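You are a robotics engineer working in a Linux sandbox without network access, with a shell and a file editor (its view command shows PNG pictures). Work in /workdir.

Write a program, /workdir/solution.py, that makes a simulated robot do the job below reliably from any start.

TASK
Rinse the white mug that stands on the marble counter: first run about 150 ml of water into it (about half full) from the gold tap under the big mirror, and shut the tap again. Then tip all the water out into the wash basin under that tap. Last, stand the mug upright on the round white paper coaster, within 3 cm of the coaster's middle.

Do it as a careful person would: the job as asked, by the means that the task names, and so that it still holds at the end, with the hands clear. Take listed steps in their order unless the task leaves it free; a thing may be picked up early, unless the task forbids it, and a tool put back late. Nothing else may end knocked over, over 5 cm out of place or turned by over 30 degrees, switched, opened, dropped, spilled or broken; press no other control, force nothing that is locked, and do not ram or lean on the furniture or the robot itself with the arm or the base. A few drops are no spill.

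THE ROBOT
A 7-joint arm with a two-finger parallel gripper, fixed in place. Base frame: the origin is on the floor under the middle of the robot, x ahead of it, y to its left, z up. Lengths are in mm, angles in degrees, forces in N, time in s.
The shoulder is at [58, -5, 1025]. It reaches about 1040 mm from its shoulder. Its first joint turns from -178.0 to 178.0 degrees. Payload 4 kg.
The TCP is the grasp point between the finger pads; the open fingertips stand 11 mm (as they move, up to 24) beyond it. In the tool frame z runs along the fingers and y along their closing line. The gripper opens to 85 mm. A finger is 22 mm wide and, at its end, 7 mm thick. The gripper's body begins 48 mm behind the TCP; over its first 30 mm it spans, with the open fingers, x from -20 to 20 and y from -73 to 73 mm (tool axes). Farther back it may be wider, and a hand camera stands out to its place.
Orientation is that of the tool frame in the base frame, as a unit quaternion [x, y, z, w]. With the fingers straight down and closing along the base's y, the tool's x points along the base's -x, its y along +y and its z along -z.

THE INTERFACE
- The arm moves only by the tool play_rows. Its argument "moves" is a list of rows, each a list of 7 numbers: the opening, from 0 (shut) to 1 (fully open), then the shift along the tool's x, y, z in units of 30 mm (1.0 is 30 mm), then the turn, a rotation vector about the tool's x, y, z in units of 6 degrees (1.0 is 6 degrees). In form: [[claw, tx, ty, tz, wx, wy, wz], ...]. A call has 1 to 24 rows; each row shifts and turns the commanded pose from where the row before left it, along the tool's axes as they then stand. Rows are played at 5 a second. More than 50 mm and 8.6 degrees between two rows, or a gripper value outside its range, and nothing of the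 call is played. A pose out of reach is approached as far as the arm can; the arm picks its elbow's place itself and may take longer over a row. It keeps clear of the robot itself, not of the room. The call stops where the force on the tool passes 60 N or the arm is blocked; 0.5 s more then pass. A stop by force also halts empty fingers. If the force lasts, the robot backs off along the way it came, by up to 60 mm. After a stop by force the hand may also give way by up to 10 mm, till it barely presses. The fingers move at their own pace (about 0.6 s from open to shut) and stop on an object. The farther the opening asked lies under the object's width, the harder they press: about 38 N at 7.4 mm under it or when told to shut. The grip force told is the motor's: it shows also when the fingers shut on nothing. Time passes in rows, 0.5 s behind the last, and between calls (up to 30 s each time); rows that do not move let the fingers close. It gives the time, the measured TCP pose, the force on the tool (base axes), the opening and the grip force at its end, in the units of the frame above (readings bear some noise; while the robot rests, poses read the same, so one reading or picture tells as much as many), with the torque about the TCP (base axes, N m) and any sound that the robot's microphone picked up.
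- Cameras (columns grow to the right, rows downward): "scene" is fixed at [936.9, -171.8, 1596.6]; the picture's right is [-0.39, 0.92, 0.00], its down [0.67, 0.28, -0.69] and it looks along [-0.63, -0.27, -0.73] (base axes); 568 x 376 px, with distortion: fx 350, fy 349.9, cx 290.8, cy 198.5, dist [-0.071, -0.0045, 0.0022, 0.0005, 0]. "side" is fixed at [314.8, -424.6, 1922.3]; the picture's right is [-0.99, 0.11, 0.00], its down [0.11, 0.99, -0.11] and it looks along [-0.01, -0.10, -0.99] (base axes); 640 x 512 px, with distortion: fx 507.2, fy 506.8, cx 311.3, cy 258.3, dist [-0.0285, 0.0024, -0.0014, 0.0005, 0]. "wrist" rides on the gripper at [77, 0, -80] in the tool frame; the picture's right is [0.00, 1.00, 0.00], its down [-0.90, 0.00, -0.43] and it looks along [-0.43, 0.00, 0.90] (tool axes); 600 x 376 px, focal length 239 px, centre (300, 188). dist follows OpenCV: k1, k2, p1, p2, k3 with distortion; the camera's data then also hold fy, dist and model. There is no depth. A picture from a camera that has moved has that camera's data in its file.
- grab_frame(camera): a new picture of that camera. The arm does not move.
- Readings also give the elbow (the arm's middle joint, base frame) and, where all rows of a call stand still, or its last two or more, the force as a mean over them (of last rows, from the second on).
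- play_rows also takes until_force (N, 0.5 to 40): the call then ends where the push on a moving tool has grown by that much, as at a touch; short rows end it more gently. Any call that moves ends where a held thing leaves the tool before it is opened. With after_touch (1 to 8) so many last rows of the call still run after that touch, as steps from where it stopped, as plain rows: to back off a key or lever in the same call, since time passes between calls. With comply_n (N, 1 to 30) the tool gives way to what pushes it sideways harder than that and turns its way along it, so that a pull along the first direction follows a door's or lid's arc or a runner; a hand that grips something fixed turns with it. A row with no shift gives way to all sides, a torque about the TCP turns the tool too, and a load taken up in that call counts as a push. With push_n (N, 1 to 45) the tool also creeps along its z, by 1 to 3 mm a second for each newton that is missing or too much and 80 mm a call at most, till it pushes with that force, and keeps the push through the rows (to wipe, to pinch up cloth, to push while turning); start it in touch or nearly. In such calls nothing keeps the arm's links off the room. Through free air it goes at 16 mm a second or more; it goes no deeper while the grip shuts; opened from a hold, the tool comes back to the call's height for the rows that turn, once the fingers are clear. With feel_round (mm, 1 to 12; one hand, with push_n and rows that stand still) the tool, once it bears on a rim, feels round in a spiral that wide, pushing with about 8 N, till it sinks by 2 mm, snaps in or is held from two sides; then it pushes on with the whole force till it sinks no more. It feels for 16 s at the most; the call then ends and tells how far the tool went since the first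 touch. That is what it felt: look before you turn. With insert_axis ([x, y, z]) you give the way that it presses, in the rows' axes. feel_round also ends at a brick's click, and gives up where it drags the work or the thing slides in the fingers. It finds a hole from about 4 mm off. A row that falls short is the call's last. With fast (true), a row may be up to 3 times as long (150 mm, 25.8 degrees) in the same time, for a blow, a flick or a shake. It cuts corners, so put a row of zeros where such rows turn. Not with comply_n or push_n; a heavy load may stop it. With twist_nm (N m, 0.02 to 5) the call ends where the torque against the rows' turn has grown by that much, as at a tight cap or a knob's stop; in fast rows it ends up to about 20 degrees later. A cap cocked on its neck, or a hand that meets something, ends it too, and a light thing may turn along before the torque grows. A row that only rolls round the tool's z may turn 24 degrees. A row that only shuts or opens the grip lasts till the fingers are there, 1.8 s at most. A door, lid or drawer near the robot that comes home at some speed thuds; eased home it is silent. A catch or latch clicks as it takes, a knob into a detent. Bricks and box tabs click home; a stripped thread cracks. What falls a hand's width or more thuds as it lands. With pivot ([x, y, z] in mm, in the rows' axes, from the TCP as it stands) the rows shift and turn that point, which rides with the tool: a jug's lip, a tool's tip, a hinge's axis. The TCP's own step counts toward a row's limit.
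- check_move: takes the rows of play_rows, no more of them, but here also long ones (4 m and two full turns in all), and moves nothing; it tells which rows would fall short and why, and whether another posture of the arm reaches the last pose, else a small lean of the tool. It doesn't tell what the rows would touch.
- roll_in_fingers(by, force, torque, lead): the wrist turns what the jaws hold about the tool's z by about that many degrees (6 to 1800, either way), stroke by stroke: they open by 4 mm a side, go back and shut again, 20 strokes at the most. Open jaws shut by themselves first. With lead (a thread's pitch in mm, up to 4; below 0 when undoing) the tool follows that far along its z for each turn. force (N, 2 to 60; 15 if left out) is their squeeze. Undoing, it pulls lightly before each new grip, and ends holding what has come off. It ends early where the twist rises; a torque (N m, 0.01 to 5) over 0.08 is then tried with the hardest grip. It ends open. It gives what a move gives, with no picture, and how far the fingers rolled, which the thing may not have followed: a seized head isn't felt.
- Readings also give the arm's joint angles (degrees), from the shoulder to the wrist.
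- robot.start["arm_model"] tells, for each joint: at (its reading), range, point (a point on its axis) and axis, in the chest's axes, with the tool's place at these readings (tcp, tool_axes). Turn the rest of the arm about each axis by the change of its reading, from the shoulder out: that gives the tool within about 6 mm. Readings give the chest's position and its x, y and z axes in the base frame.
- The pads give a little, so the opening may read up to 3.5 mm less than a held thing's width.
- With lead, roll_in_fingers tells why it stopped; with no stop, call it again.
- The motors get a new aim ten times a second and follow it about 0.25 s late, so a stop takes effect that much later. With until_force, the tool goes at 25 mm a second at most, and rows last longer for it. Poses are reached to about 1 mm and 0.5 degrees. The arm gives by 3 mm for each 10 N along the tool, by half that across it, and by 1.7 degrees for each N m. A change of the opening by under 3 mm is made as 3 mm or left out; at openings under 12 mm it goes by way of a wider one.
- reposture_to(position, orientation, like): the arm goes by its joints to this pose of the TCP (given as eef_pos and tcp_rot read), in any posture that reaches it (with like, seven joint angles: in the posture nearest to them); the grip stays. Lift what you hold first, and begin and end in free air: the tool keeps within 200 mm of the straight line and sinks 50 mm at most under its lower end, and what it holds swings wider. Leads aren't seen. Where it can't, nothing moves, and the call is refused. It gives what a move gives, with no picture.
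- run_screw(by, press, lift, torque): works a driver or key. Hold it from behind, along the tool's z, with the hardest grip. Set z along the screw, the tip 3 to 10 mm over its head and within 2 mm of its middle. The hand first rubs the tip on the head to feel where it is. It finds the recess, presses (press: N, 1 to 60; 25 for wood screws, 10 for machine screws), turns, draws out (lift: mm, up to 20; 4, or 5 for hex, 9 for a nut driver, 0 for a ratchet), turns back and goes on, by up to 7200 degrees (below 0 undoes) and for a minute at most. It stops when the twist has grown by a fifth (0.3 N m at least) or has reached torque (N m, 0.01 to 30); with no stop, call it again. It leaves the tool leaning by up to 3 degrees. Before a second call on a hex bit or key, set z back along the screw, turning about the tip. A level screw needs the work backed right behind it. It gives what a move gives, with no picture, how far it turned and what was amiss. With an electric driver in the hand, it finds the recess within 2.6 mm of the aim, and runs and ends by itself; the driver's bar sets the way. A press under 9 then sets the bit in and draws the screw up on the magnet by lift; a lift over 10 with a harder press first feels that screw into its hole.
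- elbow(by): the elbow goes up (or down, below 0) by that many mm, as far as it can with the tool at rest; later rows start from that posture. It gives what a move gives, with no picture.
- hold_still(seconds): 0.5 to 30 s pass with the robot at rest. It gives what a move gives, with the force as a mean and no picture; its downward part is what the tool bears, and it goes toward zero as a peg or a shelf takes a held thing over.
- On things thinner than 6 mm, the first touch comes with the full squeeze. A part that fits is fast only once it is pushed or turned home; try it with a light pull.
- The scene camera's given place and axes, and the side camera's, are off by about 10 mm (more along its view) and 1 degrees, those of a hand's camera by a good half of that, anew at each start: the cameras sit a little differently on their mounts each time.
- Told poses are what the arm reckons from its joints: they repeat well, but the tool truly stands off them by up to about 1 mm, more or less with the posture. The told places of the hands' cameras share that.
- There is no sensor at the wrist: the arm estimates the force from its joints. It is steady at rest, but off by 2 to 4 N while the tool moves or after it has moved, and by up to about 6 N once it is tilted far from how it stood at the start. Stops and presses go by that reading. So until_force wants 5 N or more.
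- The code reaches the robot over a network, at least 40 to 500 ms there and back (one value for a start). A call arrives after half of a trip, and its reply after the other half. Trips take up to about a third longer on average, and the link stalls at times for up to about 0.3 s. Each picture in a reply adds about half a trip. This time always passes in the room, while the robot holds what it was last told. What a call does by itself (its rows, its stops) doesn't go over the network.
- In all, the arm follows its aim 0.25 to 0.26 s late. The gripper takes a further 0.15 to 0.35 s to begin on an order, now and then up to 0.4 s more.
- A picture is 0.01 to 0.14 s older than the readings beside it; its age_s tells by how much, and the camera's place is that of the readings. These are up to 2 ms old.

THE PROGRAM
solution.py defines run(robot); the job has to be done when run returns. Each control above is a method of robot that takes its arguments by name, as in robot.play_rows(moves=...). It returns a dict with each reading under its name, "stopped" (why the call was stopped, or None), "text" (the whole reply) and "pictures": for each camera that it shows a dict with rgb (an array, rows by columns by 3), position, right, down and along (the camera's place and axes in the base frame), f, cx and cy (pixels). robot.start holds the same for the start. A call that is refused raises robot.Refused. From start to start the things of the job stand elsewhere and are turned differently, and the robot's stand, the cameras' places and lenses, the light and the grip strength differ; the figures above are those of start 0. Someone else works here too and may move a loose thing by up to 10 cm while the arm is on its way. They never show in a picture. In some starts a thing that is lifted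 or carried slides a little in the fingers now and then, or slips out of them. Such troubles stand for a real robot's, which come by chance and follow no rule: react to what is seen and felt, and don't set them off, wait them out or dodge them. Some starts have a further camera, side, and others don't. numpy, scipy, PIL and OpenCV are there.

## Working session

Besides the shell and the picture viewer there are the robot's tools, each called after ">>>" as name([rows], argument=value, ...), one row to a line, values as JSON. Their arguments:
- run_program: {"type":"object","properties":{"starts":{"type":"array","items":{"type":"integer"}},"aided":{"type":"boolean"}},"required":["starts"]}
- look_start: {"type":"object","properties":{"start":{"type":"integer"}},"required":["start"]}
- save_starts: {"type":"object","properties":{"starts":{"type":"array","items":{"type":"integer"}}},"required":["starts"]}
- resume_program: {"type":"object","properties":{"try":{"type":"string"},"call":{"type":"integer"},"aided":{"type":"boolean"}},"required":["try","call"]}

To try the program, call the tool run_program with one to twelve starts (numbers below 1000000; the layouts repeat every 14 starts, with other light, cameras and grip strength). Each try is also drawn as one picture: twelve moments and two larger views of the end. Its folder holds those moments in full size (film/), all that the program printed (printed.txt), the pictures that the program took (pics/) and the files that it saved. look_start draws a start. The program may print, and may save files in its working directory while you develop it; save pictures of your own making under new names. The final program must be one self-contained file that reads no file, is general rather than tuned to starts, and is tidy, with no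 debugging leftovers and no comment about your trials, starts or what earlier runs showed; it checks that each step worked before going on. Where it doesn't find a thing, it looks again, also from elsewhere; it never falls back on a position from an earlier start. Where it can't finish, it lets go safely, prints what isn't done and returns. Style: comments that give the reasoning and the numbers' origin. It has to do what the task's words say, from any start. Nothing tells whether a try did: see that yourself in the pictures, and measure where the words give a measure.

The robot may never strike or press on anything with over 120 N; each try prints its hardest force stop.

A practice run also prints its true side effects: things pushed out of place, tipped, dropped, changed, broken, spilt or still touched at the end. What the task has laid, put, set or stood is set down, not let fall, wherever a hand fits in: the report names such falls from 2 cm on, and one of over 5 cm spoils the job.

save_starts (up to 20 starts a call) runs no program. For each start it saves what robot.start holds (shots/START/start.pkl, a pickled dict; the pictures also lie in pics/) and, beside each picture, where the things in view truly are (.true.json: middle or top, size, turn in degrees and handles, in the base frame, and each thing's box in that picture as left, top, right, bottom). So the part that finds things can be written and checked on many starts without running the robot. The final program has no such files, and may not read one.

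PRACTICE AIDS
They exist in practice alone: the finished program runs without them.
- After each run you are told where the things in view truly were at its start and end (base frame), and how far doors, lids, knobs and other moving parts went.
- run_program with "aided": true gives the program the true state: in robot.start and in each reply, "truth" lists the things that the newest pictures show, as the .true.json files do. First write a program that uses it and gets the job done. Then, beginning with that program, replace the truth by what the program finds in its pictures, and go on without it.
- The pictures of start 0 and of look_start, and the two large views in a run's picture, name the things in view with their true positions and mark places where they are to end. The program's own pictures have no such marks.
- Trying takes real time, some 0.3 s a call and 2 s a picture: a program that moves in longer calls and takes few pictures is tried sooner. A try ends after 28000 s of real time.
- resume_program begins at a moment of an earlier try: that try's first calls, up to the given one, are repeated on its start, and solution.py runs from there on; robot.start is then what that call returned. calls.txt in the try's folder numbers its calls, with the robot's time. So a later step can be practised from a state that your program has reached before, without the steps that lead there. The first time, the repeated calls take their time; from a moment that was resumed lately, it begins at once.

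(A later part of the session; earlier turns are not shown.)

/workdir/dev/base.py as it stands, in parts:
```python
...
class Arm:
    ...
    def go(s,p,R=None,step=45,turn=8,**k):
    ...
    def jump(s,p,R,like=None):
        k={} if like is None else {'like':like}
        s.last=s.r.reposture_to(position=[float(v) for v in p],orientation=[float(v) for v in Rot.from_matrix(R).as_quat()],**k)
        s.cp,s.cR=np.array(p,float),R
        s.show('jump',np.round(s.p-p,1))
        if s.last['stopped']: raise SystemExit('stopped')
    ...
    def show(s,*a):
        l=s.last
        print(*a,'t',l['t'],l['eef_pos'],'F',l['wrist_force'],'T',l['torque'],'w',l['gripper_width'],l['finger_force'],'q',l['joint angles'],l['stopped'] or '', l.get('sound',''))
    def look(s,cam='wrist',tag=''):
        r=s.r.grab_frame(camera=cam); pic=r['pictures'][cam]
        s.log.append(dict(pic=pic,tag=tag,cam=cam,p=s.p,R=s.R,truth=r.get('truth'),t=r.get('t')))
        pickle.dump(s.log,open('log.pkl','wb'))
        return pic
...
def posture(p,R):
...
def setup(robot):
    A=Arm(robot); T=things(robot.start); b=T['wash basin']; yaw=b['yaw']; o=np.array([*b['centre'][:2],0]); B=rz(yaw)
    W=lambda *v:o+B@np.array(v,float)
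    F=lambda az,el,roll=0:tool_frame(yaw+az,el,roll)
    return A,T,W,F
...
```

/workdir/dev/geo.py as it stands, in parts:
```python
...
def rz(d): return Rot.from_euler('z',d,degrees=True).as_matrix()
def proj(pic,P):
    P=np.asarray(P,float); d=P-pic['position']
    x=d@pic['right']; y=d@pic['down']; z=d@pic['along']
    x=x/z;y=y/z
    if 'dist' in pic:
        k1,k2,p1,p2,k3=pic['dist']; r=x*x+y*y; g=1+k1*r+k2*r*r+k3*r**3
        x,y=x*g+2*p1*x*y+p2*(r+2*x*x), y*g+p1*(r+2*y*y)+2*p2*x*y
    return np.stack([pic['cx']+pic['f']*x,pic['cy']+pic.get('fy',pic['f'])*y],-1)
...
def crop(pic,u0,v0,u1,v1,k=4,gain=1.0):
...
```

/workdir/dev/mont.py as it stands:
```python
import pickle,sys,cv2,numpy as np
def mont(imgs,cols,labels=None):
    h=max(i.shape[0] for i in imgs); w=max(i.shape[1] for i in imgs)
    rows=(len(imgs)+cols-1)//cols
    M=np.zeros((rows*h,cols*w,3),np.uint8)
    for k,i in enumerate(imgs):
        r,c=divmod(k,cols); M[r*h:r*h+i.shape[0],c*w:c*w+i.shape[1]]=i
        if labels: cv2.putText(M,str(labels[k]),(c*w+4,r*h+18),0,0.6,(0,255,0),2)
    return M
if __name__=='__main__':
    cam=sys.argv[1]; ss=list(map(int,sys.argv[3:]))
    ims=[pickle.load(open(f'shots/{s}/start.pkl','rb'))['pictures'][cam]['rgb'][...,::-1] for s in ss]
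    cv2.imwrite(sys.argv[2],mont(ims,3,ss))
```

>>> run_program(starts=[12,0,8], aided=true)

```text
start 12: the program ran to its end; ended at 153 s after 108 calls; force stops 0; side effects: none; picture: runs/007_start12/film.png
truly, at the start (base frame, mm): mug middle [413.0, 435.0, 867.0], turned -90.0 degrees; wash basin middle [624.0, 71.0, 601.0], turned -90.0 degrees; right coaster top [597.0, 583.0, 820.0], turned 21.0 degrees
truly, at the end (base frame, mm): mug middle [602.0, 587.0, 868.0], turned -92.0 degrees; wash basin middle [624.0, 71.0, 601.0], turned -90.0 degrees; right coaster top [597.0, 583.0, 820.0], turned 21.0 degrees; polishing cloth middle [771.0, 542.0, 919.0], its own corners [[862.0, 649.0, 921.0], [864.0, 434.0, 921.0], [859.0, 429.0, 918.0], [899.0, 671.0, 918.0]], 54% lying open; paper coaster middle [597.0, 583.0, 820.0], turned 0.0 degrees; bamboo box drawer middle [752.0, 554.0, 853.0], slid to 0.0 (shut 0.0, open 150.0); bamboo box middle [790.0, 554.0, 868.0], turned -90.0 degrees; drinking glass middle [488.0, 720.0, 864.0], turned -90.0 degrees; drinking glass middle [608.0, 820.0, 864.0], turned -90.0 degrees; paper tissue middle [939.0, 633.0, 899.0], its own corners [[918.0, 711.0, 897.0], [918.0, 556.0, 897.0], [916.0, 556.0, 898.0], [916.0, 711.0, 898.0]], 26% lying open; bamboo tissue holder middle [939.0, 633.0, 875.0], turned -90.0 degrees; guest soap middle [784.0, 222.0, 835.0], turned -60.0 degrees; soap dish middle [775.0, 220.0, 826.0], turned -108.0 degrees
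truly, parts that move: basin tap knob turns from 0 (shut) to 90 (open) degrees: 0 at the start, 0 to 18.7 on the way, 0 at the end; wash basin stopper turns from 0 (shut) to 90 (open) degrees: 90 at the start, 90 to 90 on the way, 90 at the end; bamboo box drawer slides from 0 (shut) to 150 (open) mm: 0 at the start, 0 to 0 on the way, 0 at the end
.4, -2.8] T [0.04, 0.57, 0.32] w 77.3 22.4 q [-27.1, 64.8, -6.8, 139.4, 60.2, -80.4, -70.1]  
MUG pour95 [515.0, 120.0, 835.0] rel [-6.  4.  8.] 178.0 83 w 77.3 22.4
go [0.  0.  0.5] t 129.6 [514.0, 111.0, 840.5] F [1.8, 0.7, -2.6] T [-0.08, 0.34, 0.21] w 77.3 22.5 q [-31.0, 65.3, -11.4, 139.2, 60.1, -76.1, -93.0]  
MUG pour120 [515.0, 121.0, 838.0] rel [-6.  4.  8.] 175.0 99 w 77.3 22.5
go [-0.2  0.   0.8] t 132.0 [513.8, 111.0, 840.8] F [1.4, 1.0, -2.9] T [0.05, 0.46, 0.05] w 77.3 22.1 q [-36.6, 69.9, -17.3, 138.4, 61.1, -73.8, -117.5]  
MUG pour150 [516.0, 122.0, 842.0] rel [-6.  4.  9.] -179.0 117 w 77.3 22.1
weigh 134.8 [1.38, 0.97, -2.94]
go [-0.3 -0.5  0.4] t 137.4 [513.7, 110.5, 840.4] F [2.0, 0.6, -1.8] T [0.01, 0.55, 0.14] w 77.3 22.3 q [-24.2, 64.2, -2.9, 139.5, 60.9, -83.3, -52.3]  
go [0.1 0.  0.2] t 140.0 [514.1, 111.0, 840.2] F [0.7, 0.6, -3.3] T [0.05, 0.21, 0.05] w 77.3 22.4 q [3.2, 35.5, 14.4, 135.4, 63.3, -46.6, -17.7]  
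MUG poured [517.0, 109.0, 830.0] rel [-7.  3.  8.] -126.0 0 w 77.3 22.4
go [-0.3 -0.1  0.1] t 141.3 [493.7, 150.9, 930.1] F [1.4, 0.3, -2.4] T [-0.05, 0.31, 0.06] w 77.3 22.4 q [6.8, 17.2, 7.9, 134.8, 75.9, -32.0, -41.3]  
go [-0.3 -0.1  0.8] t 144.2 [568.2, 476.6, 930.8] F [0.6, 0.4, -3.6] T [0.01, 0.13, 0.08] w 75.6 19.3 q [32.4, 40.8, 3.3, 87.1, 114.5, -35.1, -85.3]  
MUG seecoaster [573.0, 480.0, 919.0] rel [-5.  4. 12.] -92.0 1 w 75.6 19.3
go [-1.4 -0.1 -0.4] t 145.6 [595.6, 582.9, 914.6] F [0.8, 0.4, -3.0] T [-0.06, 0.18, 0.16] w 75.6 19.1 q [42.3, 51.9, 9.7, 66.9, 119.7, -38.0, -101.6]  
go [ 0.3 -0.4  9.6] t 148.2 [597.3, 582.6, 879.6] F [1.7, 1.3, -0.7] T [-0.14, 0.22, 0.15] w 75.6 19.0 q [41.0, 54.5, 7.1, 68.6, 116.0, -34.4, -95.5] stopped in row 1: the force on the tool changed by as much as was asked; the commanded pose now lies on the row's line, as far along as the tool got 
MUG down2 [602.0, 587.0, 868.0] rel [-4.  3. 12.] -92.0 0 w 75.6 19.0
grip t 150.3 [595.5, 584.0, 878.7] F [1.3, 0.4, -0.4] T [0.01, 0.18, 0.1] w 84.7 0.0 q [41.2, 54.5, 7.1, 68.7, 115.9, -34.2, -95.5]  
go [-1.8  0.4 -1.1] t 151.2 [580.8, 528.1, 934.8] F [1.0, 0.1, -1.4] T [0.14, 0.15, 0.27] w 84.7 0.0 q [38.4, 44.9, 7.7, 78.1, 116.4, -37.0, -93.0]  
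MUG end [602.0, 587.0, 868.0] rel [-4.  5. 91.] -92.0 0 w 84.7 0.0
go [ 0.7  0.7 -0.5] t 152.5 [581.5, 528.8, 1034.3] F [0.6, 0.8, -0.1] T [0.0, 0.22, 0.12] w 84.7 0.1 q [42.3, 39.3, 15.5, 69.6, 125.1, -48.4, -108.5]  
MUG end2 [602.0, 587.0, 868.0] rel [-74.   5. 161.] -92.0 0 w 84.7 0.1

start 0: the program ran to its end; ended at 165 s after 108 calls; force stops 0; side effects: none; picture: runs/007_start0/film.png
truly, at the start (base frame, mm): mug middle [517.0, -416.0, 867.0], turned 180.0 degrees; wash basin middle [171.0, -624.0, 601.0], turned 180.0 degrees; right coaster top [676.0, -440.0, 820.0], turned 164.0 degrees
truly, at the end (base frame, mm): mug middle [676.0, -444.0, 868.0], turned 176.0 degrees; wash basin middle [171.0, -624.0, 601.0], turned 180.0 degrees; right coaster top [676.0, -440.0, 820.0], turned 164.0 degrees; paper coaster middle [676.0, -440.0, 820.0], turned 143.0 degrees; drinking glass middle [820.0, -373.0, 864.0], turned 180.0 degrees; drinking glass middle [920.0, -493.0, 864.0], turned 180.0 degrees; polishing cloth middle [642.0, -771.0, 919.0], its own corners [[749.0, -863.0, 921.0], [534.0, -864.0, 921.0], [529.0, -859.0, 918.0], [771.0, -899.0, 918.0]], 54% lying open; bamboo box drawer middle [654.0, -752.0, 853.0], slid to 0.0 (shut 0.0, open 150.0); bamboo box middle [654.0, -790.0, 868.0], turned 180.0 degrees
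truly, parts that move: basin tap knob turns from 0 (shut) to 90 (open) degrees: 0 at the start, 0 to 18.6 on the way, 0 at the end; wash basin stopper turns from 0 (shut) to 90 (open) degrees: 90 at the start, 90 to 90 on the way, 90 at the end; bamboo box drawer slides from 0 (shut) to 150 (open) mm: 0 at the start, 0 to 0 on the way, 0 at the end; top supply drawer slides from 0 (shut) to 360 (open) mm: 0 at the start, 0 to 0 on the way, 0 at the end; left cleaning cupboard door turns from 0 (shut) to 100 (open) degrees: 0 at the start, 0 to 0 on the way, 0 at the end; right cleaning cupboard door turns from 0 (shut) to 100 (open) degrees: 0 at the start, 0 to 0 on the way, 0 at the end
8.9, 55.4, -68.6, -78.0]  
MUG pour95 [221.0, -515.0, 836.0] rel [-7.  2.  8.] 90.0 83 w 77.1 37.5
go [ 0.2 -0.4  0.6] t 138.6 [211.2, -514.4, 840.6] F [-0.3, 3.6, -5.0] T [-0.56, 0.06, -0.16] w 77.1 36.8 q [-117.7, 64.3, -20.7, 129.0, 54.6, -65.1, -99.2]  
MUG pour120 [222.0, -515.0, 839.0] rel [-6.  3.  8.] 87.0 99 w 77.1 36.8
go [-0.3 -0.6  0.5] t 141.5 [210.7, -514.6, 840.5] F [-1.0, 3.2, -5.9] T [-0.64, -0.02, 0.02] w 77.1 36.6 q [-124.0, 69.7, -28.0, 128.2, 55.6, -61.8, -123.0]  
MUG pour150 [221.0, -517.0, 843.0] rel [-7.  3.  8.] 94.0 117 w 77.1 36.6
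weigh 144.9 [-0.98, 3.14, -5.91]
go [-0.2 -0.4  0.2] t 147.6 [210.8, -514.4, 840.2] F [-0.1, 2.6, -5.8] T [-0.47, -0.17, -0.23] w 77.1 37.3 q [-110.2, 61.8, -10.9, 129.2, 55.3, -72.3, -60.3]  
go [-1.1 -0.7  0.6] t 150.3 [209.9, -514.7, 840.6] F [0.7, 2.2, -4.8] T [-0.44, 0.0, -0.25] w 77.1 37.2 q [-87.2, 37.8, 5.3, 123.0, 67.4, -36.8, -28.0]  
MUG poured [209.0, -518.0, 830.0] rel [-6.  3.  9.] 146.0 0 w 77.1 37.2
go [-0.6 -0.3  0.3] t 152.1 [250.4, -494.3, 930.3] F [1.3, 1.3, -5.2] T [-0.46, -0.03, -0.11] w 77.1 36.9 q [-84.6, 23.6, -0.2, 122.6, 83.0, -27.3, -51.6]  
go [-0.7 -0.7  0.5] t 155.2 [569.0, -412.2, 930.5] F [0.8, 2.2, -4.6] T [-0.37, -0.22, -0.2] w 77.1 37.2 q [-54.2, 35.1, -5.9, 99.7, 106.9, -22.1, -80.0]  
MUG seecoaster [569.0, -415.0, 920.0] rel [-7.  3.  8.] 176.0 0 w 77.1 37.2
go [-0.7  0.   0.1] t 156.9 [675.3, -440.0, 915.1] F [0.6, 1.5, -4.6] T [-0.57, -0.14, -0.2] w 77.1 37.6 q [-41.3, 45.8, 4.2, 79.9, 117.5, -25.6, -100.4]  
go [-0.7 -0.1  8.7] t 159.6 [675.3, -440.1, 878.7] F [-0.3, 2.1, -3.5] T [-0.27, -0.22, 0.09] w 77.1 36.9 q [-43.9, 49.0, -0.3, 81.3, 112.0, -21.6, -92.2] stopped in row 1: the force on the tool changed by as much as was asked; the commanded pose now lies on the row's line, as far along as the tool got 
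MUG down2 [676.0, -443.0, 868.0] rel [-7.  3.  9.] 176.0 0 w 77.1 36.9
grip t 161.8 [676.1, -439.0, 877.7] F [-0.3, 2.8, -2.2] T [-0.48, -0.34, -0.05] w 85.1 0.1 q [-43.8, 49.1, -0.4, 81.4, 111.8, -21.3, -92.1]  
go [ 0.2  0.4 -0.7] t 163.1 [620.8, -425.2, 934.5] F [0.9, 1.7, -1.9] T [-0.45, -0.23, -0.09] w 85.1 0.0 q [-45.9, 38.9, 1.3, 90.4, 112.6, -24.8, -91.4]  
MUG end [676.0, -444.0, 868.0] rel [-6.  4. 88.] 176.0 0 w 85.1 0.0
go [-0.4  0.8 -1. ] t 164.8 [620.2, -424.8, 1034.2] F [-0.6, 1.1, -2.5] T [-0.33, -0.31, 0.01] w 85.1 0.0 q [-39.0, 31.8, 12.5, 83.0, 126.8, -37.0, -111.8]  
MUG end2 [676.0, -444.0, 868.0] rel [-76.   4. 159.] 176.0 0 w 85.1 0.0

start 8: the program ran to its end; ended at 172 s after 108 calls; force stops 0; side effects: none; picture: runs/007_start8/film.png
truly, at the start (base frame, mm): mug middle [531.0, 231.0, 867.0], turned -90.0 degrees; wash basin middle [574.0, -79.0, 601.0], turned -90.0 degrees; right coaster top [442.0, 464.0, 820.0], turned 22.0 degrees; basin tap knob middle [748.0, -190.0, 879.0], turned to 0.0 degrees (shut 0.0, open 90.0)
truly, at the end (base frame, mm): mug middle [452.0, -41.0, 727.0], turned -140.0 degrees; wash basin middle [574.0, -79.0, 601.0], turned -90.0 degrees; right coaster top [442.0, 464.0, 820.0], turned 22.0 degrees; paper coaster middle [442.0, 464.0, 820.0], turned 2.0 degrees; drinking glass middle [390.0, 617.0, 864.0], turned -90.0 degrees; polishing cloth middle [721.0, 392.0, 919.0], its own corners [[812.0, 499.0, 921.0], [814.0, 284.0, 921.0], [809.0, 279.0, 918.0], [849.0, 521.0, 918.0]], 54% lying open; bamboo box drawer middle [702.0, 404.0, 853.0], slid to 0.0 (shut 0.0, open 150.0); bamboo box middle [740.0, 404.0, 868.0], turned -90.0 degrees; drinking glass middle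 [510.0, 717.0, 864.0], turned -90.0 degrees; top supply drawer middle [414.0, 590.0, 643.0], slid to 0.0 (shut 0.0, open 360.0)
truly, parts that move: basin tap knob turns from 0 (shut) to 90 (open) degrees: 0 at the start, 0 to 18.7 on the way, 0 at the end; wash basin stopper turns from 0 (shut) to 90 (open) degrees: 90 at the start, 90 to 90 on the way, 90 at the end; bamboo box drawer slides from 0 (shut) to 150 (open) mm: 0 at the start, 0 to 0 on the way, 0 at the end; top supply drawer slides from 0 (shut) to 360 (open) mm: 0 at the start, 0 to 0 on the way, 0 at the end; left cleaning cupboard door turns from 0 (shut) to 100 (open) degrees: 0 at the start, 0 to 0 on the way, 0 at the end; right cleaning cupboard door turns from 0 (shut) to 100 (open) degrees: 0 at the start, 0 to 0 on the way, 0 at the end
.0, -41.0, 727.0] rel [-39.  96.  26.] -140.0 0 w 0.0 27.7
go [ 0.2  0.2 -0.7] t 145.3 [464.7, -40.1, 833.8] F [1.0, 1.6, 2.1] T [-0.23, 0.15, -0.17] w 0.0 27.0 q [-103.4, 114.2, -73.7, 142.1, -36.4, -27.8, 57.6]  
MUG pour95 [452.0, -41.0, 727.0] rel [  5. 106.  17.] -140.0 0 w 0.0 27.0
go [ 0.   0.1 -0.5] t 147.9 [464.5, -40.2, 834.0] F [1.9, 1.1, 1.8] T [-0.11, 0.12, -0.06] w 0.0 27.6 q [-103.7, 115.5, -75.2, 141.9, -40.6, -29.0, 36.6]  
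MUG pour120 [452.0, -41.0, 727.0] rel [50. 94. 18.] -140.0 0 w 0.0 27.6
go [ 4.5 -2.1  0.9] t 150.7 [469.0, -42.4, 835.4] F [9.7, -3.2, 3.2] T [-0.75, 0.01, 1.49] w 0.0 27.1 q [-104.9, 114.4, -72.0, 138.7, -42.6, -20.6, 11.7]  
MUG pour150 [452.0, -41.0, 727.0] rel [89. 63.  9.] -140.0 0 w 0.0 27.1
weigh 154.0 [9.88, -2.85, 3.02]
go [-4.6  2.5 -1.2] t 156.6 [464.4, -39.9, 834.2] F [1.1, 2.4, 1.8] T [-0.2, 0.23, -0.24] w 0.0 27.2 q [-100.2, 104.1, -65.5, 141.9, -8.0, -21.3, 47.5]  
go [ 0.3 -0.2 -0.5] t 159.4 [464.7, -40.1, 833.7] F [1.5, 1.9, 1.2] T [-0.12, 0.16, -0.06] w 0.0 27.7 q [-72.5, 52.4, -56.1, 140.9, -2.9, -18.4, 68.8]  
MUG poured [452.0, -41.0, 727.0] rel [-83.  -4.  68.] -140.0 0 w 0.0 27.7
go [ 0.6 -0.5 -0.4] t 161.0 [444.6, 0.5, 929.6] F [0.3, -0.7, 0.6] T [-0.04, 0.09, 0.15] w 0.0 27.2 q [-83.0, 33.3, -75.7, 141.9, -10.2, -4.6, 57.6]  
go [-4.8 -1.   2.6] t 163.3 [408.7, 356.7, 932.6] F [0.6, -1.4, 0.3] T [-0.07, 0.19, -0.04] w 0.0 27.6 q [-16.8, 37.2, -60.5, 123.5, -7.6, 2.5, 55.0]  
MUG seecoaster [452.0, -41.0, 727.0] rel [-409.  142. -122.] -140.0 0 w 0.0 27.6
go [-0.7  0.4  0.3] t 165.0 [441.3, 464.4, 915.3] F [2.3, -1.4, 0.7] T [0.03, 0.18, 0.26] w 0.0 27.3 q [7.2, 40.9, -45.1, 109.2, -9.6, 2.5, 50.0]  
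go [-0.8 -0.4  0.3] t 167.4 [441.2, 463.6, 870.3] F [1.1, -1.5, 1.7] T [0.1, 0.06, 0.04] w 0.0 27.3 q [8.1, 46.8, -44.1, 111.2, -7.4, -4.3, 51.4]  
MUG down2 [452.0, -41.0, 727.0] rel [-443.  136. -245.] -140.0 0 w 0.0 27.3
grip t 169.3 [441.2, 463.9, 870.8] F [1.7, -2.3, 1.3] T [0.16, 0.04, 0.21] w 85.1 0.0 q [8.1, 46.7, -44.1, 111.2, -7.4, -4.3, 51.3]  
go [ 0.3 -0.4  0.2] t 170.5 [427.7, 409.0, 926.8] F [0.4, -0.8, -0.3] T [0.04, 0.07, 0.08] w 85.1 0.0 q [-4.4, 38.4, -52.7, 116.6, -6.8, 2.2, 50.5]  
MUG end [452.0, -41.0, 727.0] rel [-444.  137. -166.] -140.0 0 w 85.1 0.0
go [ 1.5 -1.4  0.8] t 172.1 [428.9, 408.0, 1027.4] F [1.5, 0.2, 1.0] T [-0.31, 0.24, 0.36] w 85.1 0.2 q [-10.8, 27.3, -59.1, 108.3, -10.0, 19.6, 46.5]  
MUG end2 [452.0, -41.0, 727.0] rel [-515.  137.  -93.] -140.0 0 w 85.1 0.2
```

```bash
cd /workdir; for s in 12 0; do grep -h '^MUG\|^weigh\|^shoul' runs/007_start$s/printed.txt | head -22 | cut -c1-100; done; echo; grep -v '^weigh' runs/007_start8/printed.txt | sed -n '14,62p' | sed 's/T \[[^]]*\] //; s/; the commanded.*//' | cut -c1-200
```

```text
shoulder 75.99999999999997 -566.0 97.64768272350624
MUG above [413.0, 435.0, 867.0] rel [-110.    0.  190.] -90.0 0 w 68.2 0.0
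MUG pre [443.0, 514.0, 867.0] rel [ 52.   8. 146.] -88.0 0 w 85.0 0.1
MUG at [444.0, 514.0, 868.0] rel [-7.  0.  7.] -90.0 0 w 85.0 0.0
MUG gripped [448.0, 514.0, 867.0] rel [-7.  4.  9.] -92.0 0 w 77.3 22.4
MUG lifted [448.0, 513.0, 896.0] rel [-6.  4.  8.] -92.0 0 w 77.3 22.6
MUG carry [498.0, 148.0, 910.0] rel [-7.  5.  8.] -124.0 0 w 77.3 22.6
MUG empty [577.0, 11.0, 787.0] rel [-4.  4. 13.] -125.0 2 w 74.9 22.8
MUG tilt [580.0, 14.0, 791.0] rel [-4.  4. 12.] -124.0 21 w 74.9 22.4
weigh 59.6 [-0.88, 0.22, -2.37]
weigh 61.2 [-1.05, 0.44, -2.23]
weigh 62.8 [-1.06, 0.44, -2.23]
weigh 64.3 [-1.07, 0.44, -2.21]
weigh 65.9 [-1.09, 0.42, -2.2]
MUG in [638.0, 69.0, 791.0] rel [-4.  4. 13.] -123.0 21 w 74.9 22.0
MUG out [579.0, 15.0, 791.0] rel [-5.  4. 13.] -124.0 21 w 74.9 22.8
MUG level [577.0, 13.0, 788.0] rel [-3.  4. 14.] -124.0 2 w 74.9 22.6
MUG down [507.0, 113.0, 728.0] rel [-4.  4. 13.] -124.0 0 w 74.9 22.4
MUG released [507.0, 113.0, 727.0] rel [-4.  4. 15.] -124.0 0 w 85.0 0.1
MUG parked [507.0, 113.0, 727.0] rel [-4.  4. 95.] -124.0 0 w 85.0 0.1
MUG above [507.0, 113.0, 727.0] rel [-189.    0.  268.] -124.0 0 w 68.2 0.1
MUG pre [507.0, 113.0, 727.0] rel [-8.  1. 87.] -124.0 0 w 85.0 0.0
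shoulder 113.00000000000007 -619.0 100.34556840896904
MUG above [517.0, -416.0, 867.0] rel [-111.    0.  190.] 180.0 0 w 68.5 0.0
MUG pre [517.0, -416.0, 867.0] rel [-7.  1. 87.] 180.0 0 w 85.1 0.1
MUG at [517.0, -416.0, 867.0] rel [-6.  0.  7.] 180.0 0 w 85.1 0.1
MUG gripped [517.0, -419.0, 867.0] rel [-7.  4.  8.] 178.0 0 w 77.1 37.7
MUG lifted [517.0, -420.0, 896.0] rel [-6.  4.  8.] 178.0 0 w 77.1 37.6
MUG carry [249.0, -497.0, 910.0] rel [-6.  4.  7.] 148.0 0 w 77.1 36.8
MUG empty [106.0, -575.0, 790.0] rel [-6.  4.  8.] 148.0 0 w 77.1 37.0
MUG tilt [110.0, -577.0, 791.0] rel [-7.  4.  8.] 149.0 23 w 77.1 37.5
weigh 59.0 [-0.5, 2.95, -6.96]
weigh 60.7 [-0.51, 2.97, -7.2]
weigh 62.4 [-0.53, 2.97, -7.43]
weigh 64.1 [-0.55, 2.96, -7.64]
weigh 65.8 [-0.56, 2.96, -7.91]
MUG in [165.0, -633.0, 791.0] rel [-6.  4.  8.] 149.0 23 w 77.1 37.8
MUG out [108.0, -577.0, 792.0] rel [-6.  4.  7.] 149.0 23 w 77.1 37.5
MUG level [106.0, -575.0, 790.0] rel [-7.  4.  8.] 148.0 0 w 77.1 37.8
MUG down [209.0, -503.0, 728.0] rel [-5.  5.  8.] 148.0 0 w 77.1 37.7
MUG released [209.0, -503.0, 727.0] rel [-6.  4.  8.] 148.0 0 w 85.1 0.1
MUG parked [209.0, -503.0, 727.0] rel [-6.  5. 88.] 148.0 0 w 85.1 0.2
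MUG above [209.0, -503.0, 727.0] rel [-190.    1.  267.] 148.0 0 w 68.5 0.0
MUG pre [209.0, -503.0, 727.0] rel [-8.  1. 87.] 148.0 0 w 85.1 0.0

jump [-0.3  0.1 -0.2] t 46.2 [516.1, 176.5, 1079.8] F [1.3, 2.2, 0.9] w 68.4 0.1 q [-4.5, 16.0, 0.8, 98.6, 130.2, -66.5, -78.0]  
MUG above [531.0, 231.0, 867.0] rel [-110.    0.  191.] -90.0 0 w 68.4 0.1
go [-0.4  0.  -0.7] t 48.1 [516.0, 176.4, 932.9] F [1.2, -0.6, 0.5] w 85.1 0.1 q [-6.5, 28.6, -1.9, 112.0, 117.6, -50.7, -53.6]  
MUG pre [531.0, 231.0, 867.0] rel [-7.  0. 87.] -90.0 0 w 85.1 0.1
go [-0.3  0.1 -0.2] t 49.1 [516.1, 176.5, 933.4] F [1.3, -0.8, 0.6] w 85.1 0.1 q [-6.4, 28.5, -1.8, 112.0, 117.6, -50.7, -53.7]  
go [-0.2  0.   0.6] t 53.0 [530.8, 231.0, 877.6] F [-1.0, -2.0, 2.6] w 85.1 0.1 q [-1.5, 36.6, -5.9, 111.9, 107.9, -41.2, -46.9]  
MUG at [531.0, 231.0, 867.0] rel [-7.  0.  8.] -90.0 0 w 85.1 0.1
grip t 55.1 [530.4, 230.9, 877.6] F [0.2, -0.4, 3.4] w 77.1 34.1 q [-1.4, 36.5, -5.8, 111.9, 108.0, -41.1, -47.2]  
MUG gripped [534.0, 231.0, 867.0] rel [-7.  3.  8.] -92.0 0 w 77.1 34.1
go [ 0.3  0.1 -0.1] t 56.5 [531.3, 231.1, 906.9] F [1.4, -0.3, -2.5] w 77.1 33.7 q [-0.2, 32.8, -4.2, 110.5, 112.3, -43.6, -53.7]  
MUG lifted [534.0, 231.0, 897.0] rel [-7.  3.  7.] -92.0 0 w 77.1 33.7
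go [-0.6 -0.7 -0.3] t 59.5 [443.4, 0.3, 919.7] F [1.7, 0.7, -1.1] w 77.1 33.1 q [-39.9, 14.8, -14.5, 144.7, 75.7, -32.1, -28.0]  
MUG carry [446.0, -2.0, 910.0] rel [-6.  3.  8.] -140.0 0 w 77.1 33.1
go [-0.4 -0.  -0.4] t 61.5 [506.7, -122.9, 799.6] F [0.4, 0.2, 0.4] w 77.1 33.7 q [-46.1, 43.8, -6.3, 127.8, 76.7, -38.0, -10.5]  
MUG empty [509.0, -125.0, 790.0] rel [-6.  3.  8.] -140.0 0 w 77.1 33.7
go [-0.3 -0.4 -0.5] t 63.0 [506.8, -123.3, 799.5] F [0.2, 2.4, -0.6] w 77.1 33.6 q [-59.2, 62.2, -7.7, 128.2, 76.3, -63.3, 12.5]  
MUG tilt [513.0, -124.0, 791.0] rel [-6.  3.  8.] -139.0 23 w 77.1 33.6
go [-4.2  1.3 -1.1] t 64.4 [574.3, -85.4, 798.9] F [-7.8, 0.2, -2.6] w 77.1 33.8 q [-49.1, 62.1, -12.2, 124.4, 64.8, -59.8, 10.3]  
MUG in [580.0, -86.0, 791.0] rel [-5.  3.  7.] -139.0 21 w 77.1 33.8
go [ 3.9 -1.3  0.4] t 74.0 [511.0, -124.2, 800.4] F [1.5, 0.8, -2.8] w 76.8 34.1 q [-58.8, 61.9, -7.9, 127.6, 76.4, -62.9, 11.4]  
MUG out [517.0, -125.0, 792.0] rel [-6.  3.  8.] -139.0 22 w 76.8 34.1
go [-0.1  0.3  0.4] t 75.5 [510.9, -123.9, 800.8] F [2.0, 0.6, -2.9] w 76.8 33.9 q [-46.1, 43.8, -6.7, 127.2, 77.0, -37.7, -11.2]  
MUG level [514.0, -126.0, 792.0] rel [-5.  3.  8.] -140.0 1 w 76.8 33.9
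go [0.  0.7 0.9] t 78.4 [449.0, -38.3, 790.9] F [1.5, 1.4, -4.0] w 76.8 33.9 q [-59.8, 52.8, -33.5, 145.2, 27.9, -34.4, 43.0]  
go [-0.1  0.3 11.7] t 81.6 [448.9, -38.7, 736.7] F [1.7, 0.4, -1.2] w 76.8 34.1 q [-56.0, 63.6, -26.6, 143.6, 28.7, -43.0, 49.1] stopped in row 2: the force on the tool changed by as much as was asked
MUG down [452.0, -41.0, 728.0] rel [-5.  3.  7.] -140.0 0 w 76.8 34.1
grip t 83.1 [448.9, -38.7, 736.8] F [0.8, -0.3, 1.9] w 85.1 0.1 q [-56.0, 63.6, -26.6, 143.6, 28.8, -42.9, 49.1]  
MUG released [452.0, -41.0, 727.0] rel [-6.  3.  8.] -140.0 0 w 85.1 0.1
go [ 36.8  17.5 -39.9] t 84.9 [435.1, -46.6, 753.3] F [1.3, 2.1, 0.9] w 85.1 0.0 q [-69.6, 67.3, -41.6, 145.1, 11.3, -35.3, 70.9]  
MUG parked [452.0, -41.0, 727.0] rel [-6.  3. 31.] -140.0 0 w 85.1 0.0
go [ 1.7 -0.7 -1.1] t 91.3 [436.8, -47.3, 1078.9] F [1.0, 1.5, 1.4] w 85.1 0.1 q [-94.4, 60.0, -127.0, 122.6, -122.3, -56.4, 161.2]  
jump [ 0.4  0.3 -0.1] t 99.8 [514.4, -208.7, 1079.9] F [1.1, 1.3, 2.0] w 85.1 0.0 q [-46.6, 12.8, -0.7, 99.3, -43.6, 57.7, 86.7]  
go [ 0.4  0.1 -0.1] t 101.7 [657.8, -222.9, 995.8] F [-0.6, 0.6, 1.5] w 68.4 0.1 q [-37.1, 32.6, -2.8, 85.3, -44.1, 46.3, 82.0]  
go [0.7 0.5 0.2] t 102.9 [712.5, -202.7, 927.2] F [0.3, 1.8, 0.4] w 68.4 0.0 q [-32.2, 41.5, -3.4, 82.7, -47.7, 38.2, 84.1]  
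go [ 0.3  0.2 -0.1] t 104.4 [746.5, -190.5, 883.2] F [-0.5, 1.4, 1.6] w 68.4 0.2 q [-30.0, 47.8, -4.6, 79.2, -48.7, 34.0, 84.4]  
grip t 105.7 [746.4, -191.3, 882.8] F [0.6, 0.3, 2.0] w 50.5 34.1 q [-30.0, 47.8, -4.6, 79.2, -48.7, 34.0, 84.5]  
go [ 0.2 -0.8 -0.5] t 108.9 [746.3, -190.6, 882.8] F [-0.2, -1.1, 1.9] w 50.5 33.6 q [-22.7, 43.7, -1.3, 88.5, -55.1, 17.0, 72.0] stopped in row 9: the torque grew by the amount asked
grip t 110.0 [746.3, -190.4, 882.6] F [-1.2, 0.3, 1.9] w 68.4 0.0 q [-22.7, 43.7, -1.4, 88.5, -55.1, 17.0, 72.1]  
go [1.1 0.6 0.7] t 111.5 [653.0, -181.0, 996.6] F [-0.4, 1.0, 1.6] w 68.4 0.0 q [-14.1, 23.4, 11.8, 101.4, -45.8, 23.0, 56.1]  
go [-0.2  1.4  1.1] t 113.0 [513.8, -207.6, 1081.1] F [1.0, 0.5, 2.3] w 68.4 0.3 q [-21.2, 3.8, 16.8, 110.2, -37.7, 36.8, 57.6]  
jump [-0.3 -0.2 -0.2] t 122.2 [401.1, -66.6, 1049.8] F [0.8, 0.4, 1.5] w 68.4 0.0 q [-46.0, -5.7, 2.7, 129.7, 125.3, -57.0, -72.5]  
MUG above [452.0, -41.0, 727.0] rel [-189.   -2.  268.] -140.0 0 w 68.4 0.0
go [-0.2 -0.4 94.9] t 126.0 [401.2, -66.8, 888.4] F [0.8, 0.4, 1.0] w 85.1 0.1 q [-92.1, 37.9, -60.8, 145.0, 67.2, -10.1, 1.4]  
MUG pre [452.0, -41.0, 727.0] rel [-74.  -0. 154.] -140.0 0 w 85.1 0.1
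go [ 1.2 -1.4 84.9] t 128.7 [402.6, -67.8, 878.4] F [1.0, 0.9, 2.0] w 85.1 0.1 q [-92.6, 43.1, -63.5, 145.0, 37.1, -6.9, 32.5]  
go [-39.  -23.2 115.3] t 131.4 [413.0, -64.2, 852.3] F [1.9, 1.3, 3.9] w 85.1 0.1 q [-89.1, 53.3, -65.1, 145.4, -19.2, -13.5, 90.9]  
MUG at [452.0, -41.0, 727.0] rel [-56.  -2. 121.] -140.0 0 w 85.1 0.1
grip t 133.8 [413.0, -64.1, 852.3] F [0.5, 0.3, 2.7] w 0.0 27.5 q [-89.1, 53.2, -65.0, 145.1, -19.4, -12.8, 91.2]  
MUG gripped [452.0, -41.0, 727.0] rel [-57.  -2. 121.] -140.0 0 w 0.0 27.5
```

```bash
cd /workdir
cat > dev/show.py <<'E'
import pickle,cv2,sys
sys.path.insert(0,'dev')
from mont import mont
ims=[];labs=[]
for a in sys.argv[2:]:
    run,tags=a.split(':')
    L=pickle.load(open(f'runs/{run}/log.pkl','rb'))
    for t in tags.split(','):
        if t.isdigit(): l=L[int(t)]
        else:
            name,_,k=t.partition('#'); l=[x for x in L if x['tag']==name][int(k or 0)]
        ims.append(l['pic']['rgb'][...,::-1]); labs.append(run[4:]+' '+t)
cv2.imwrite('view/a.png',mont(ims,int(sys.argv[1]),labs))
E
python3 dev/show.py 3 007_start12:in,level,above#1 007_start0:in,level,pour120 007_start8:in,s1,s2
```

```text
(no output)
```

View /workdir/view/a.png

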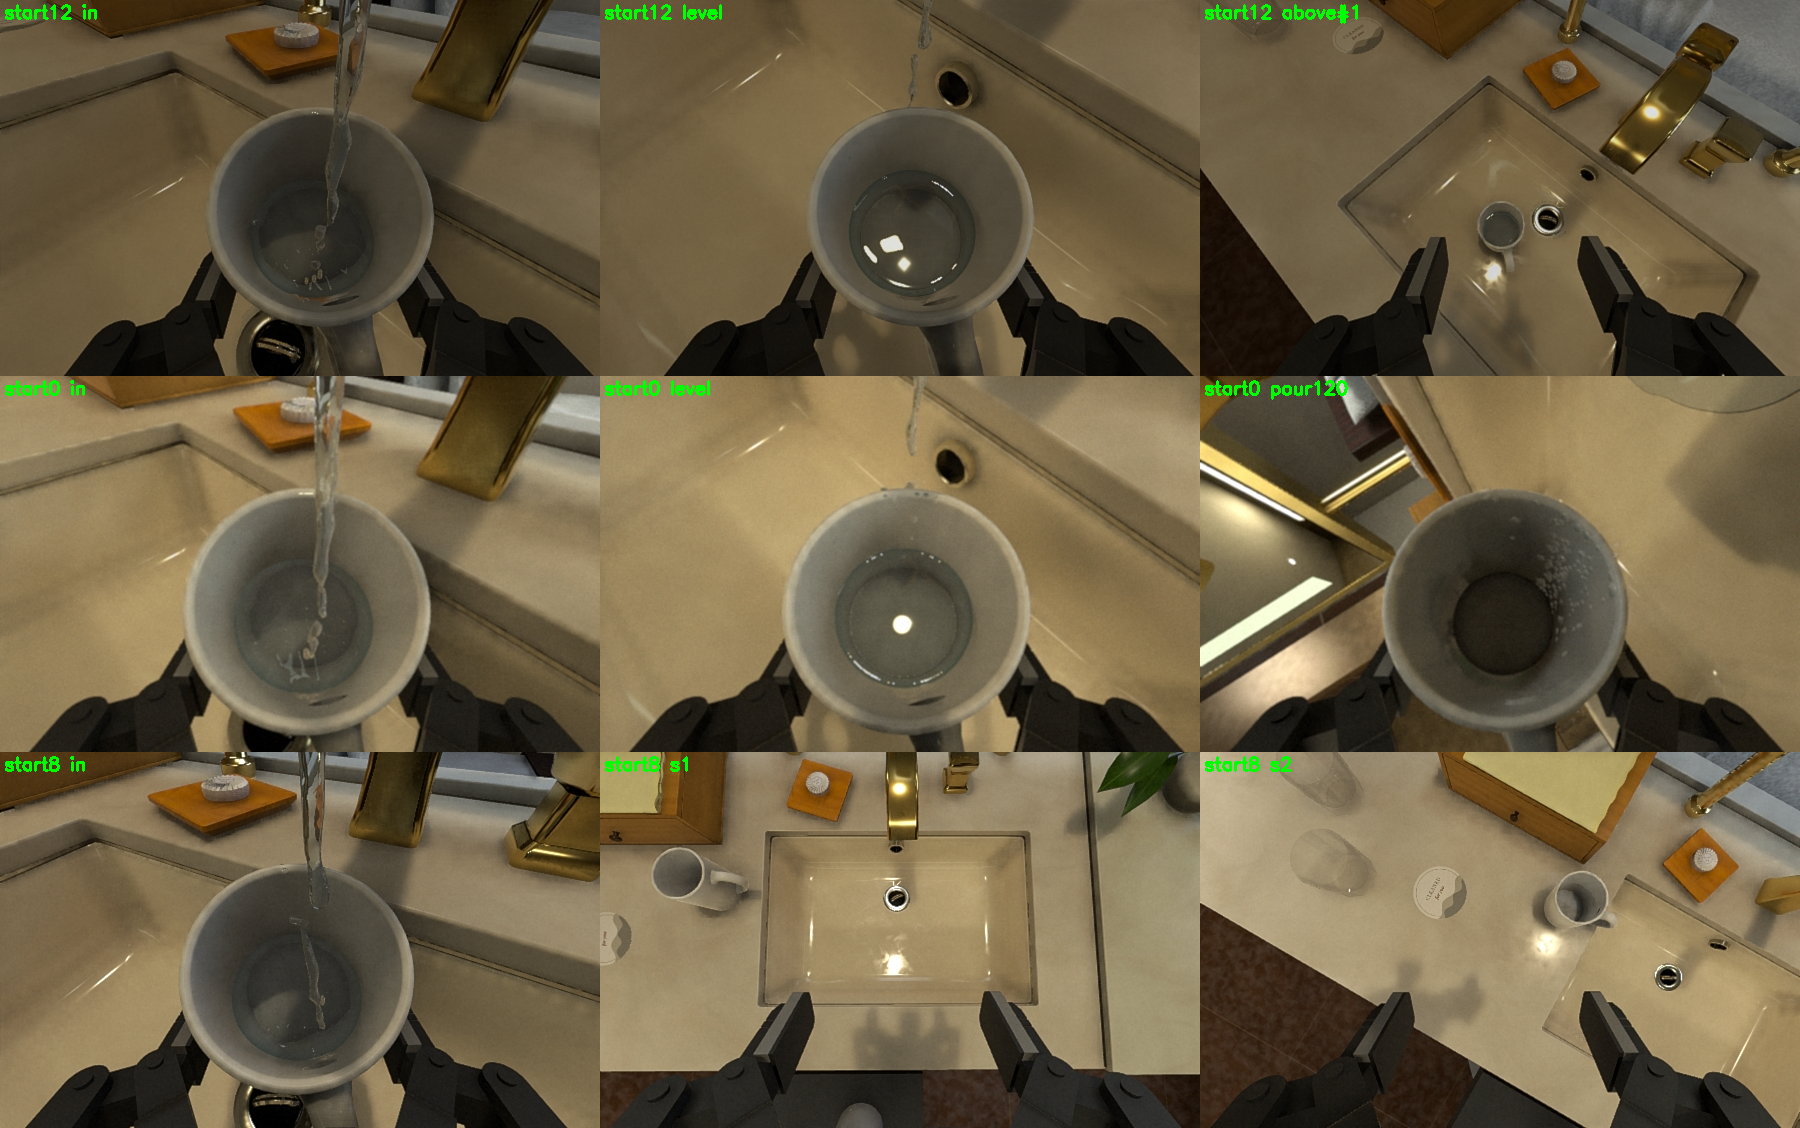

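```bash
cd /workdir; cat >> dev/geo.py <<'E'
def ortho(pic,o,yaw,z,x0,x1,y0,y1,res):
    X,Y=np.meshgrid(np.arange(x0,x1,res),np.arange(y1,y0,-res))
    P=np.stack([X,Y,np.full(X.shape,z)],-1)@rz(yaw).T+o
    uv=proj(pic,P).astype(np.float32); uv[((P-pic['position'])@pic['along'])<10]=-5
    im=cv2.remap(pic['rgb'][...,::-1],uv[...,0],uv[...,1],cv2.INTER_CUBIC)
    im=np.clip(im*1.4,0,255).astype(np.uint8)
    for x in range(int(np.ceil(x0/100))*100,x1,100):
        u=int((x-x0)/res); cv2.line(im,(u,0),(u,8),(0,255,0)); cv2.putText(im,str(x),(u-12,20),0,.4,(0,255,0))
    for y in range(int(np.ceil(y0/100))*100,y1,100):
        v=int((y1-y)/res); cv2.line(im,(0,v),(8,v),(0,255,0)); cv2.putText(im,str(y),(10,v+4),0,.4,(0,255,0))
    return im
E
python3 -c "
import sys; sys.path.insert(0,'dev')
from geo import *
from mont import mont
L=pickle.load(open('runs/007_start8/log.pkl','rb'))
a=ortho(L[0]['pic'],np.array([574,-79,0]),-90,820,-450,450,-420,340,1.0)
b=ortho(L[2]['pic'],np.array([574,-79,0]),-90,820,-450,450,-420,340,1.0)
pic=L[0]['pic']; c=crop(pic,120,225,480,376,5,1.3)
for s in (-1,1):
  for P,Q in (((11,42.5,11),(11,49.5,11)),((11,42.5,11),(-11,42.5,11)),((-11,42.5,11),(-11,42.5,-26)),((11,49.5,11),(11,49.5,-26)),((11,42.5,11),(11,42.5,-26))):
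    uv=(proj(pic,(np.array([P,Q])*[1,s,1])@L[0]['R'].T+L[0]['p'])-[120,225]+.5)*5
    cv2.line(c,tuple(uv[0].astype(int)),tuple(uv[1].astype(int)),(0,0,255))
cv2.imwrite('view/a.png',np.vstack([np.hstack([a,b]),c[:600]]))
"
```

```text
(no output)
```

View /workdir/view/a.png

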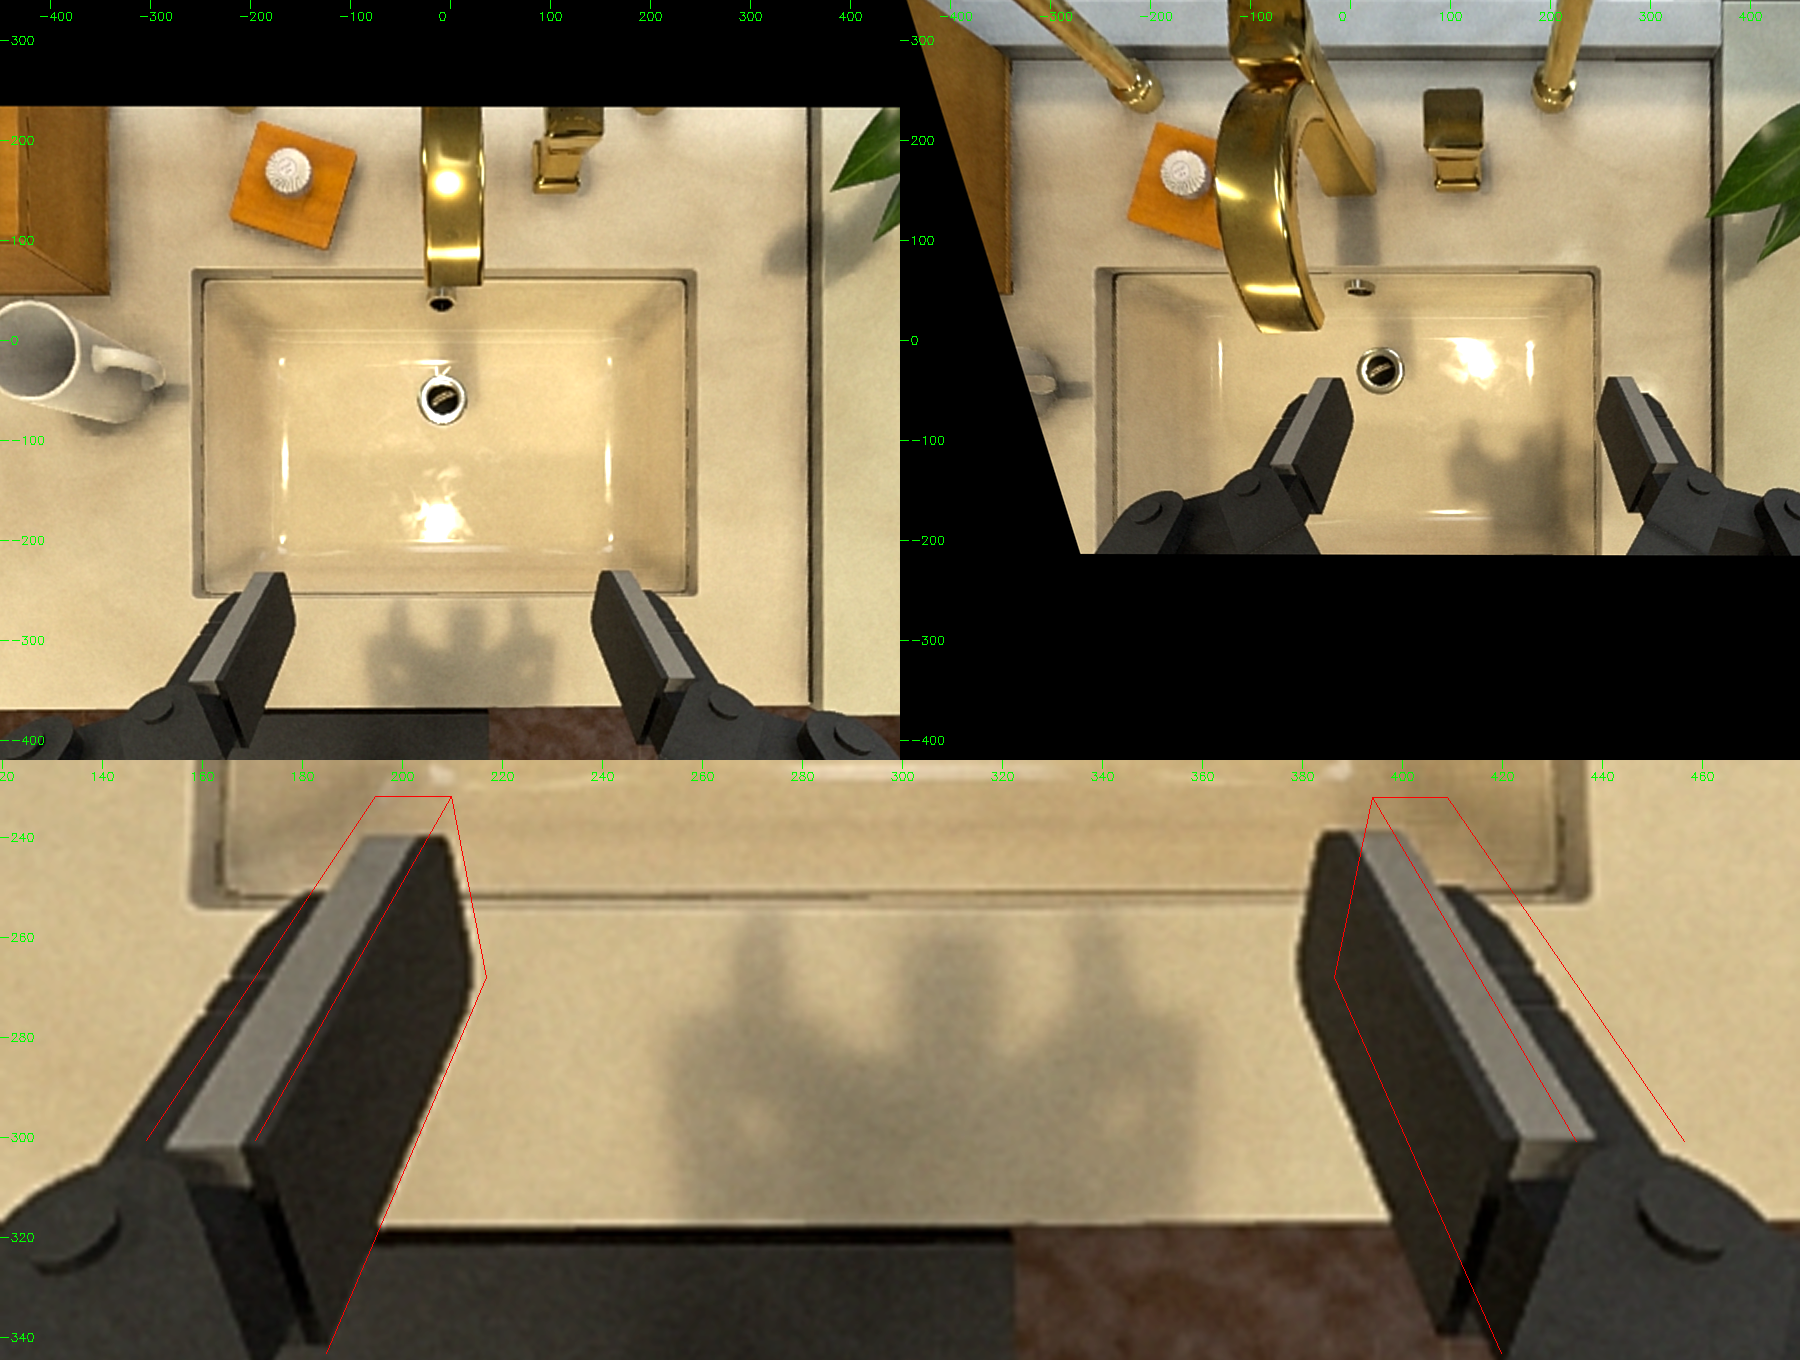

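```bash
cd /workdir
cat > dev/e5.py <<'E'
def run(robot):
    A,T,W,F=setup(robot); A.show=lambda *a:None
    A.go([*A.p[:2],1180])
    def see(tag,x,y,z,az,el,jump=True):
        p,R=W(x,y,z),F(az,el)
        if jump: A.jump(p,R,posture(p,R))
        else: A.go(p,R)
        A.look(tag=tag)
    see('v1',0,-200,1150,90,60)
    see('v2',-100,-150,1100,150,60)
    see('v3',-400,-170,1120,150,55)
    see('v2b',-100,-150,1100,130,60)
    see('v4',130,-60,1080,90,50)
    see('v5',111,78,996,90,50,False)
    see('v6',111,135,927,90,50,False)
    A.go(W(111,78,996));A.go(W(130,-60,1080))
    see('v7',90,-110,1000,130,35,False)
E
cat dev/base.py dev/e5.py > solution.py
```

```text
(no output)
```

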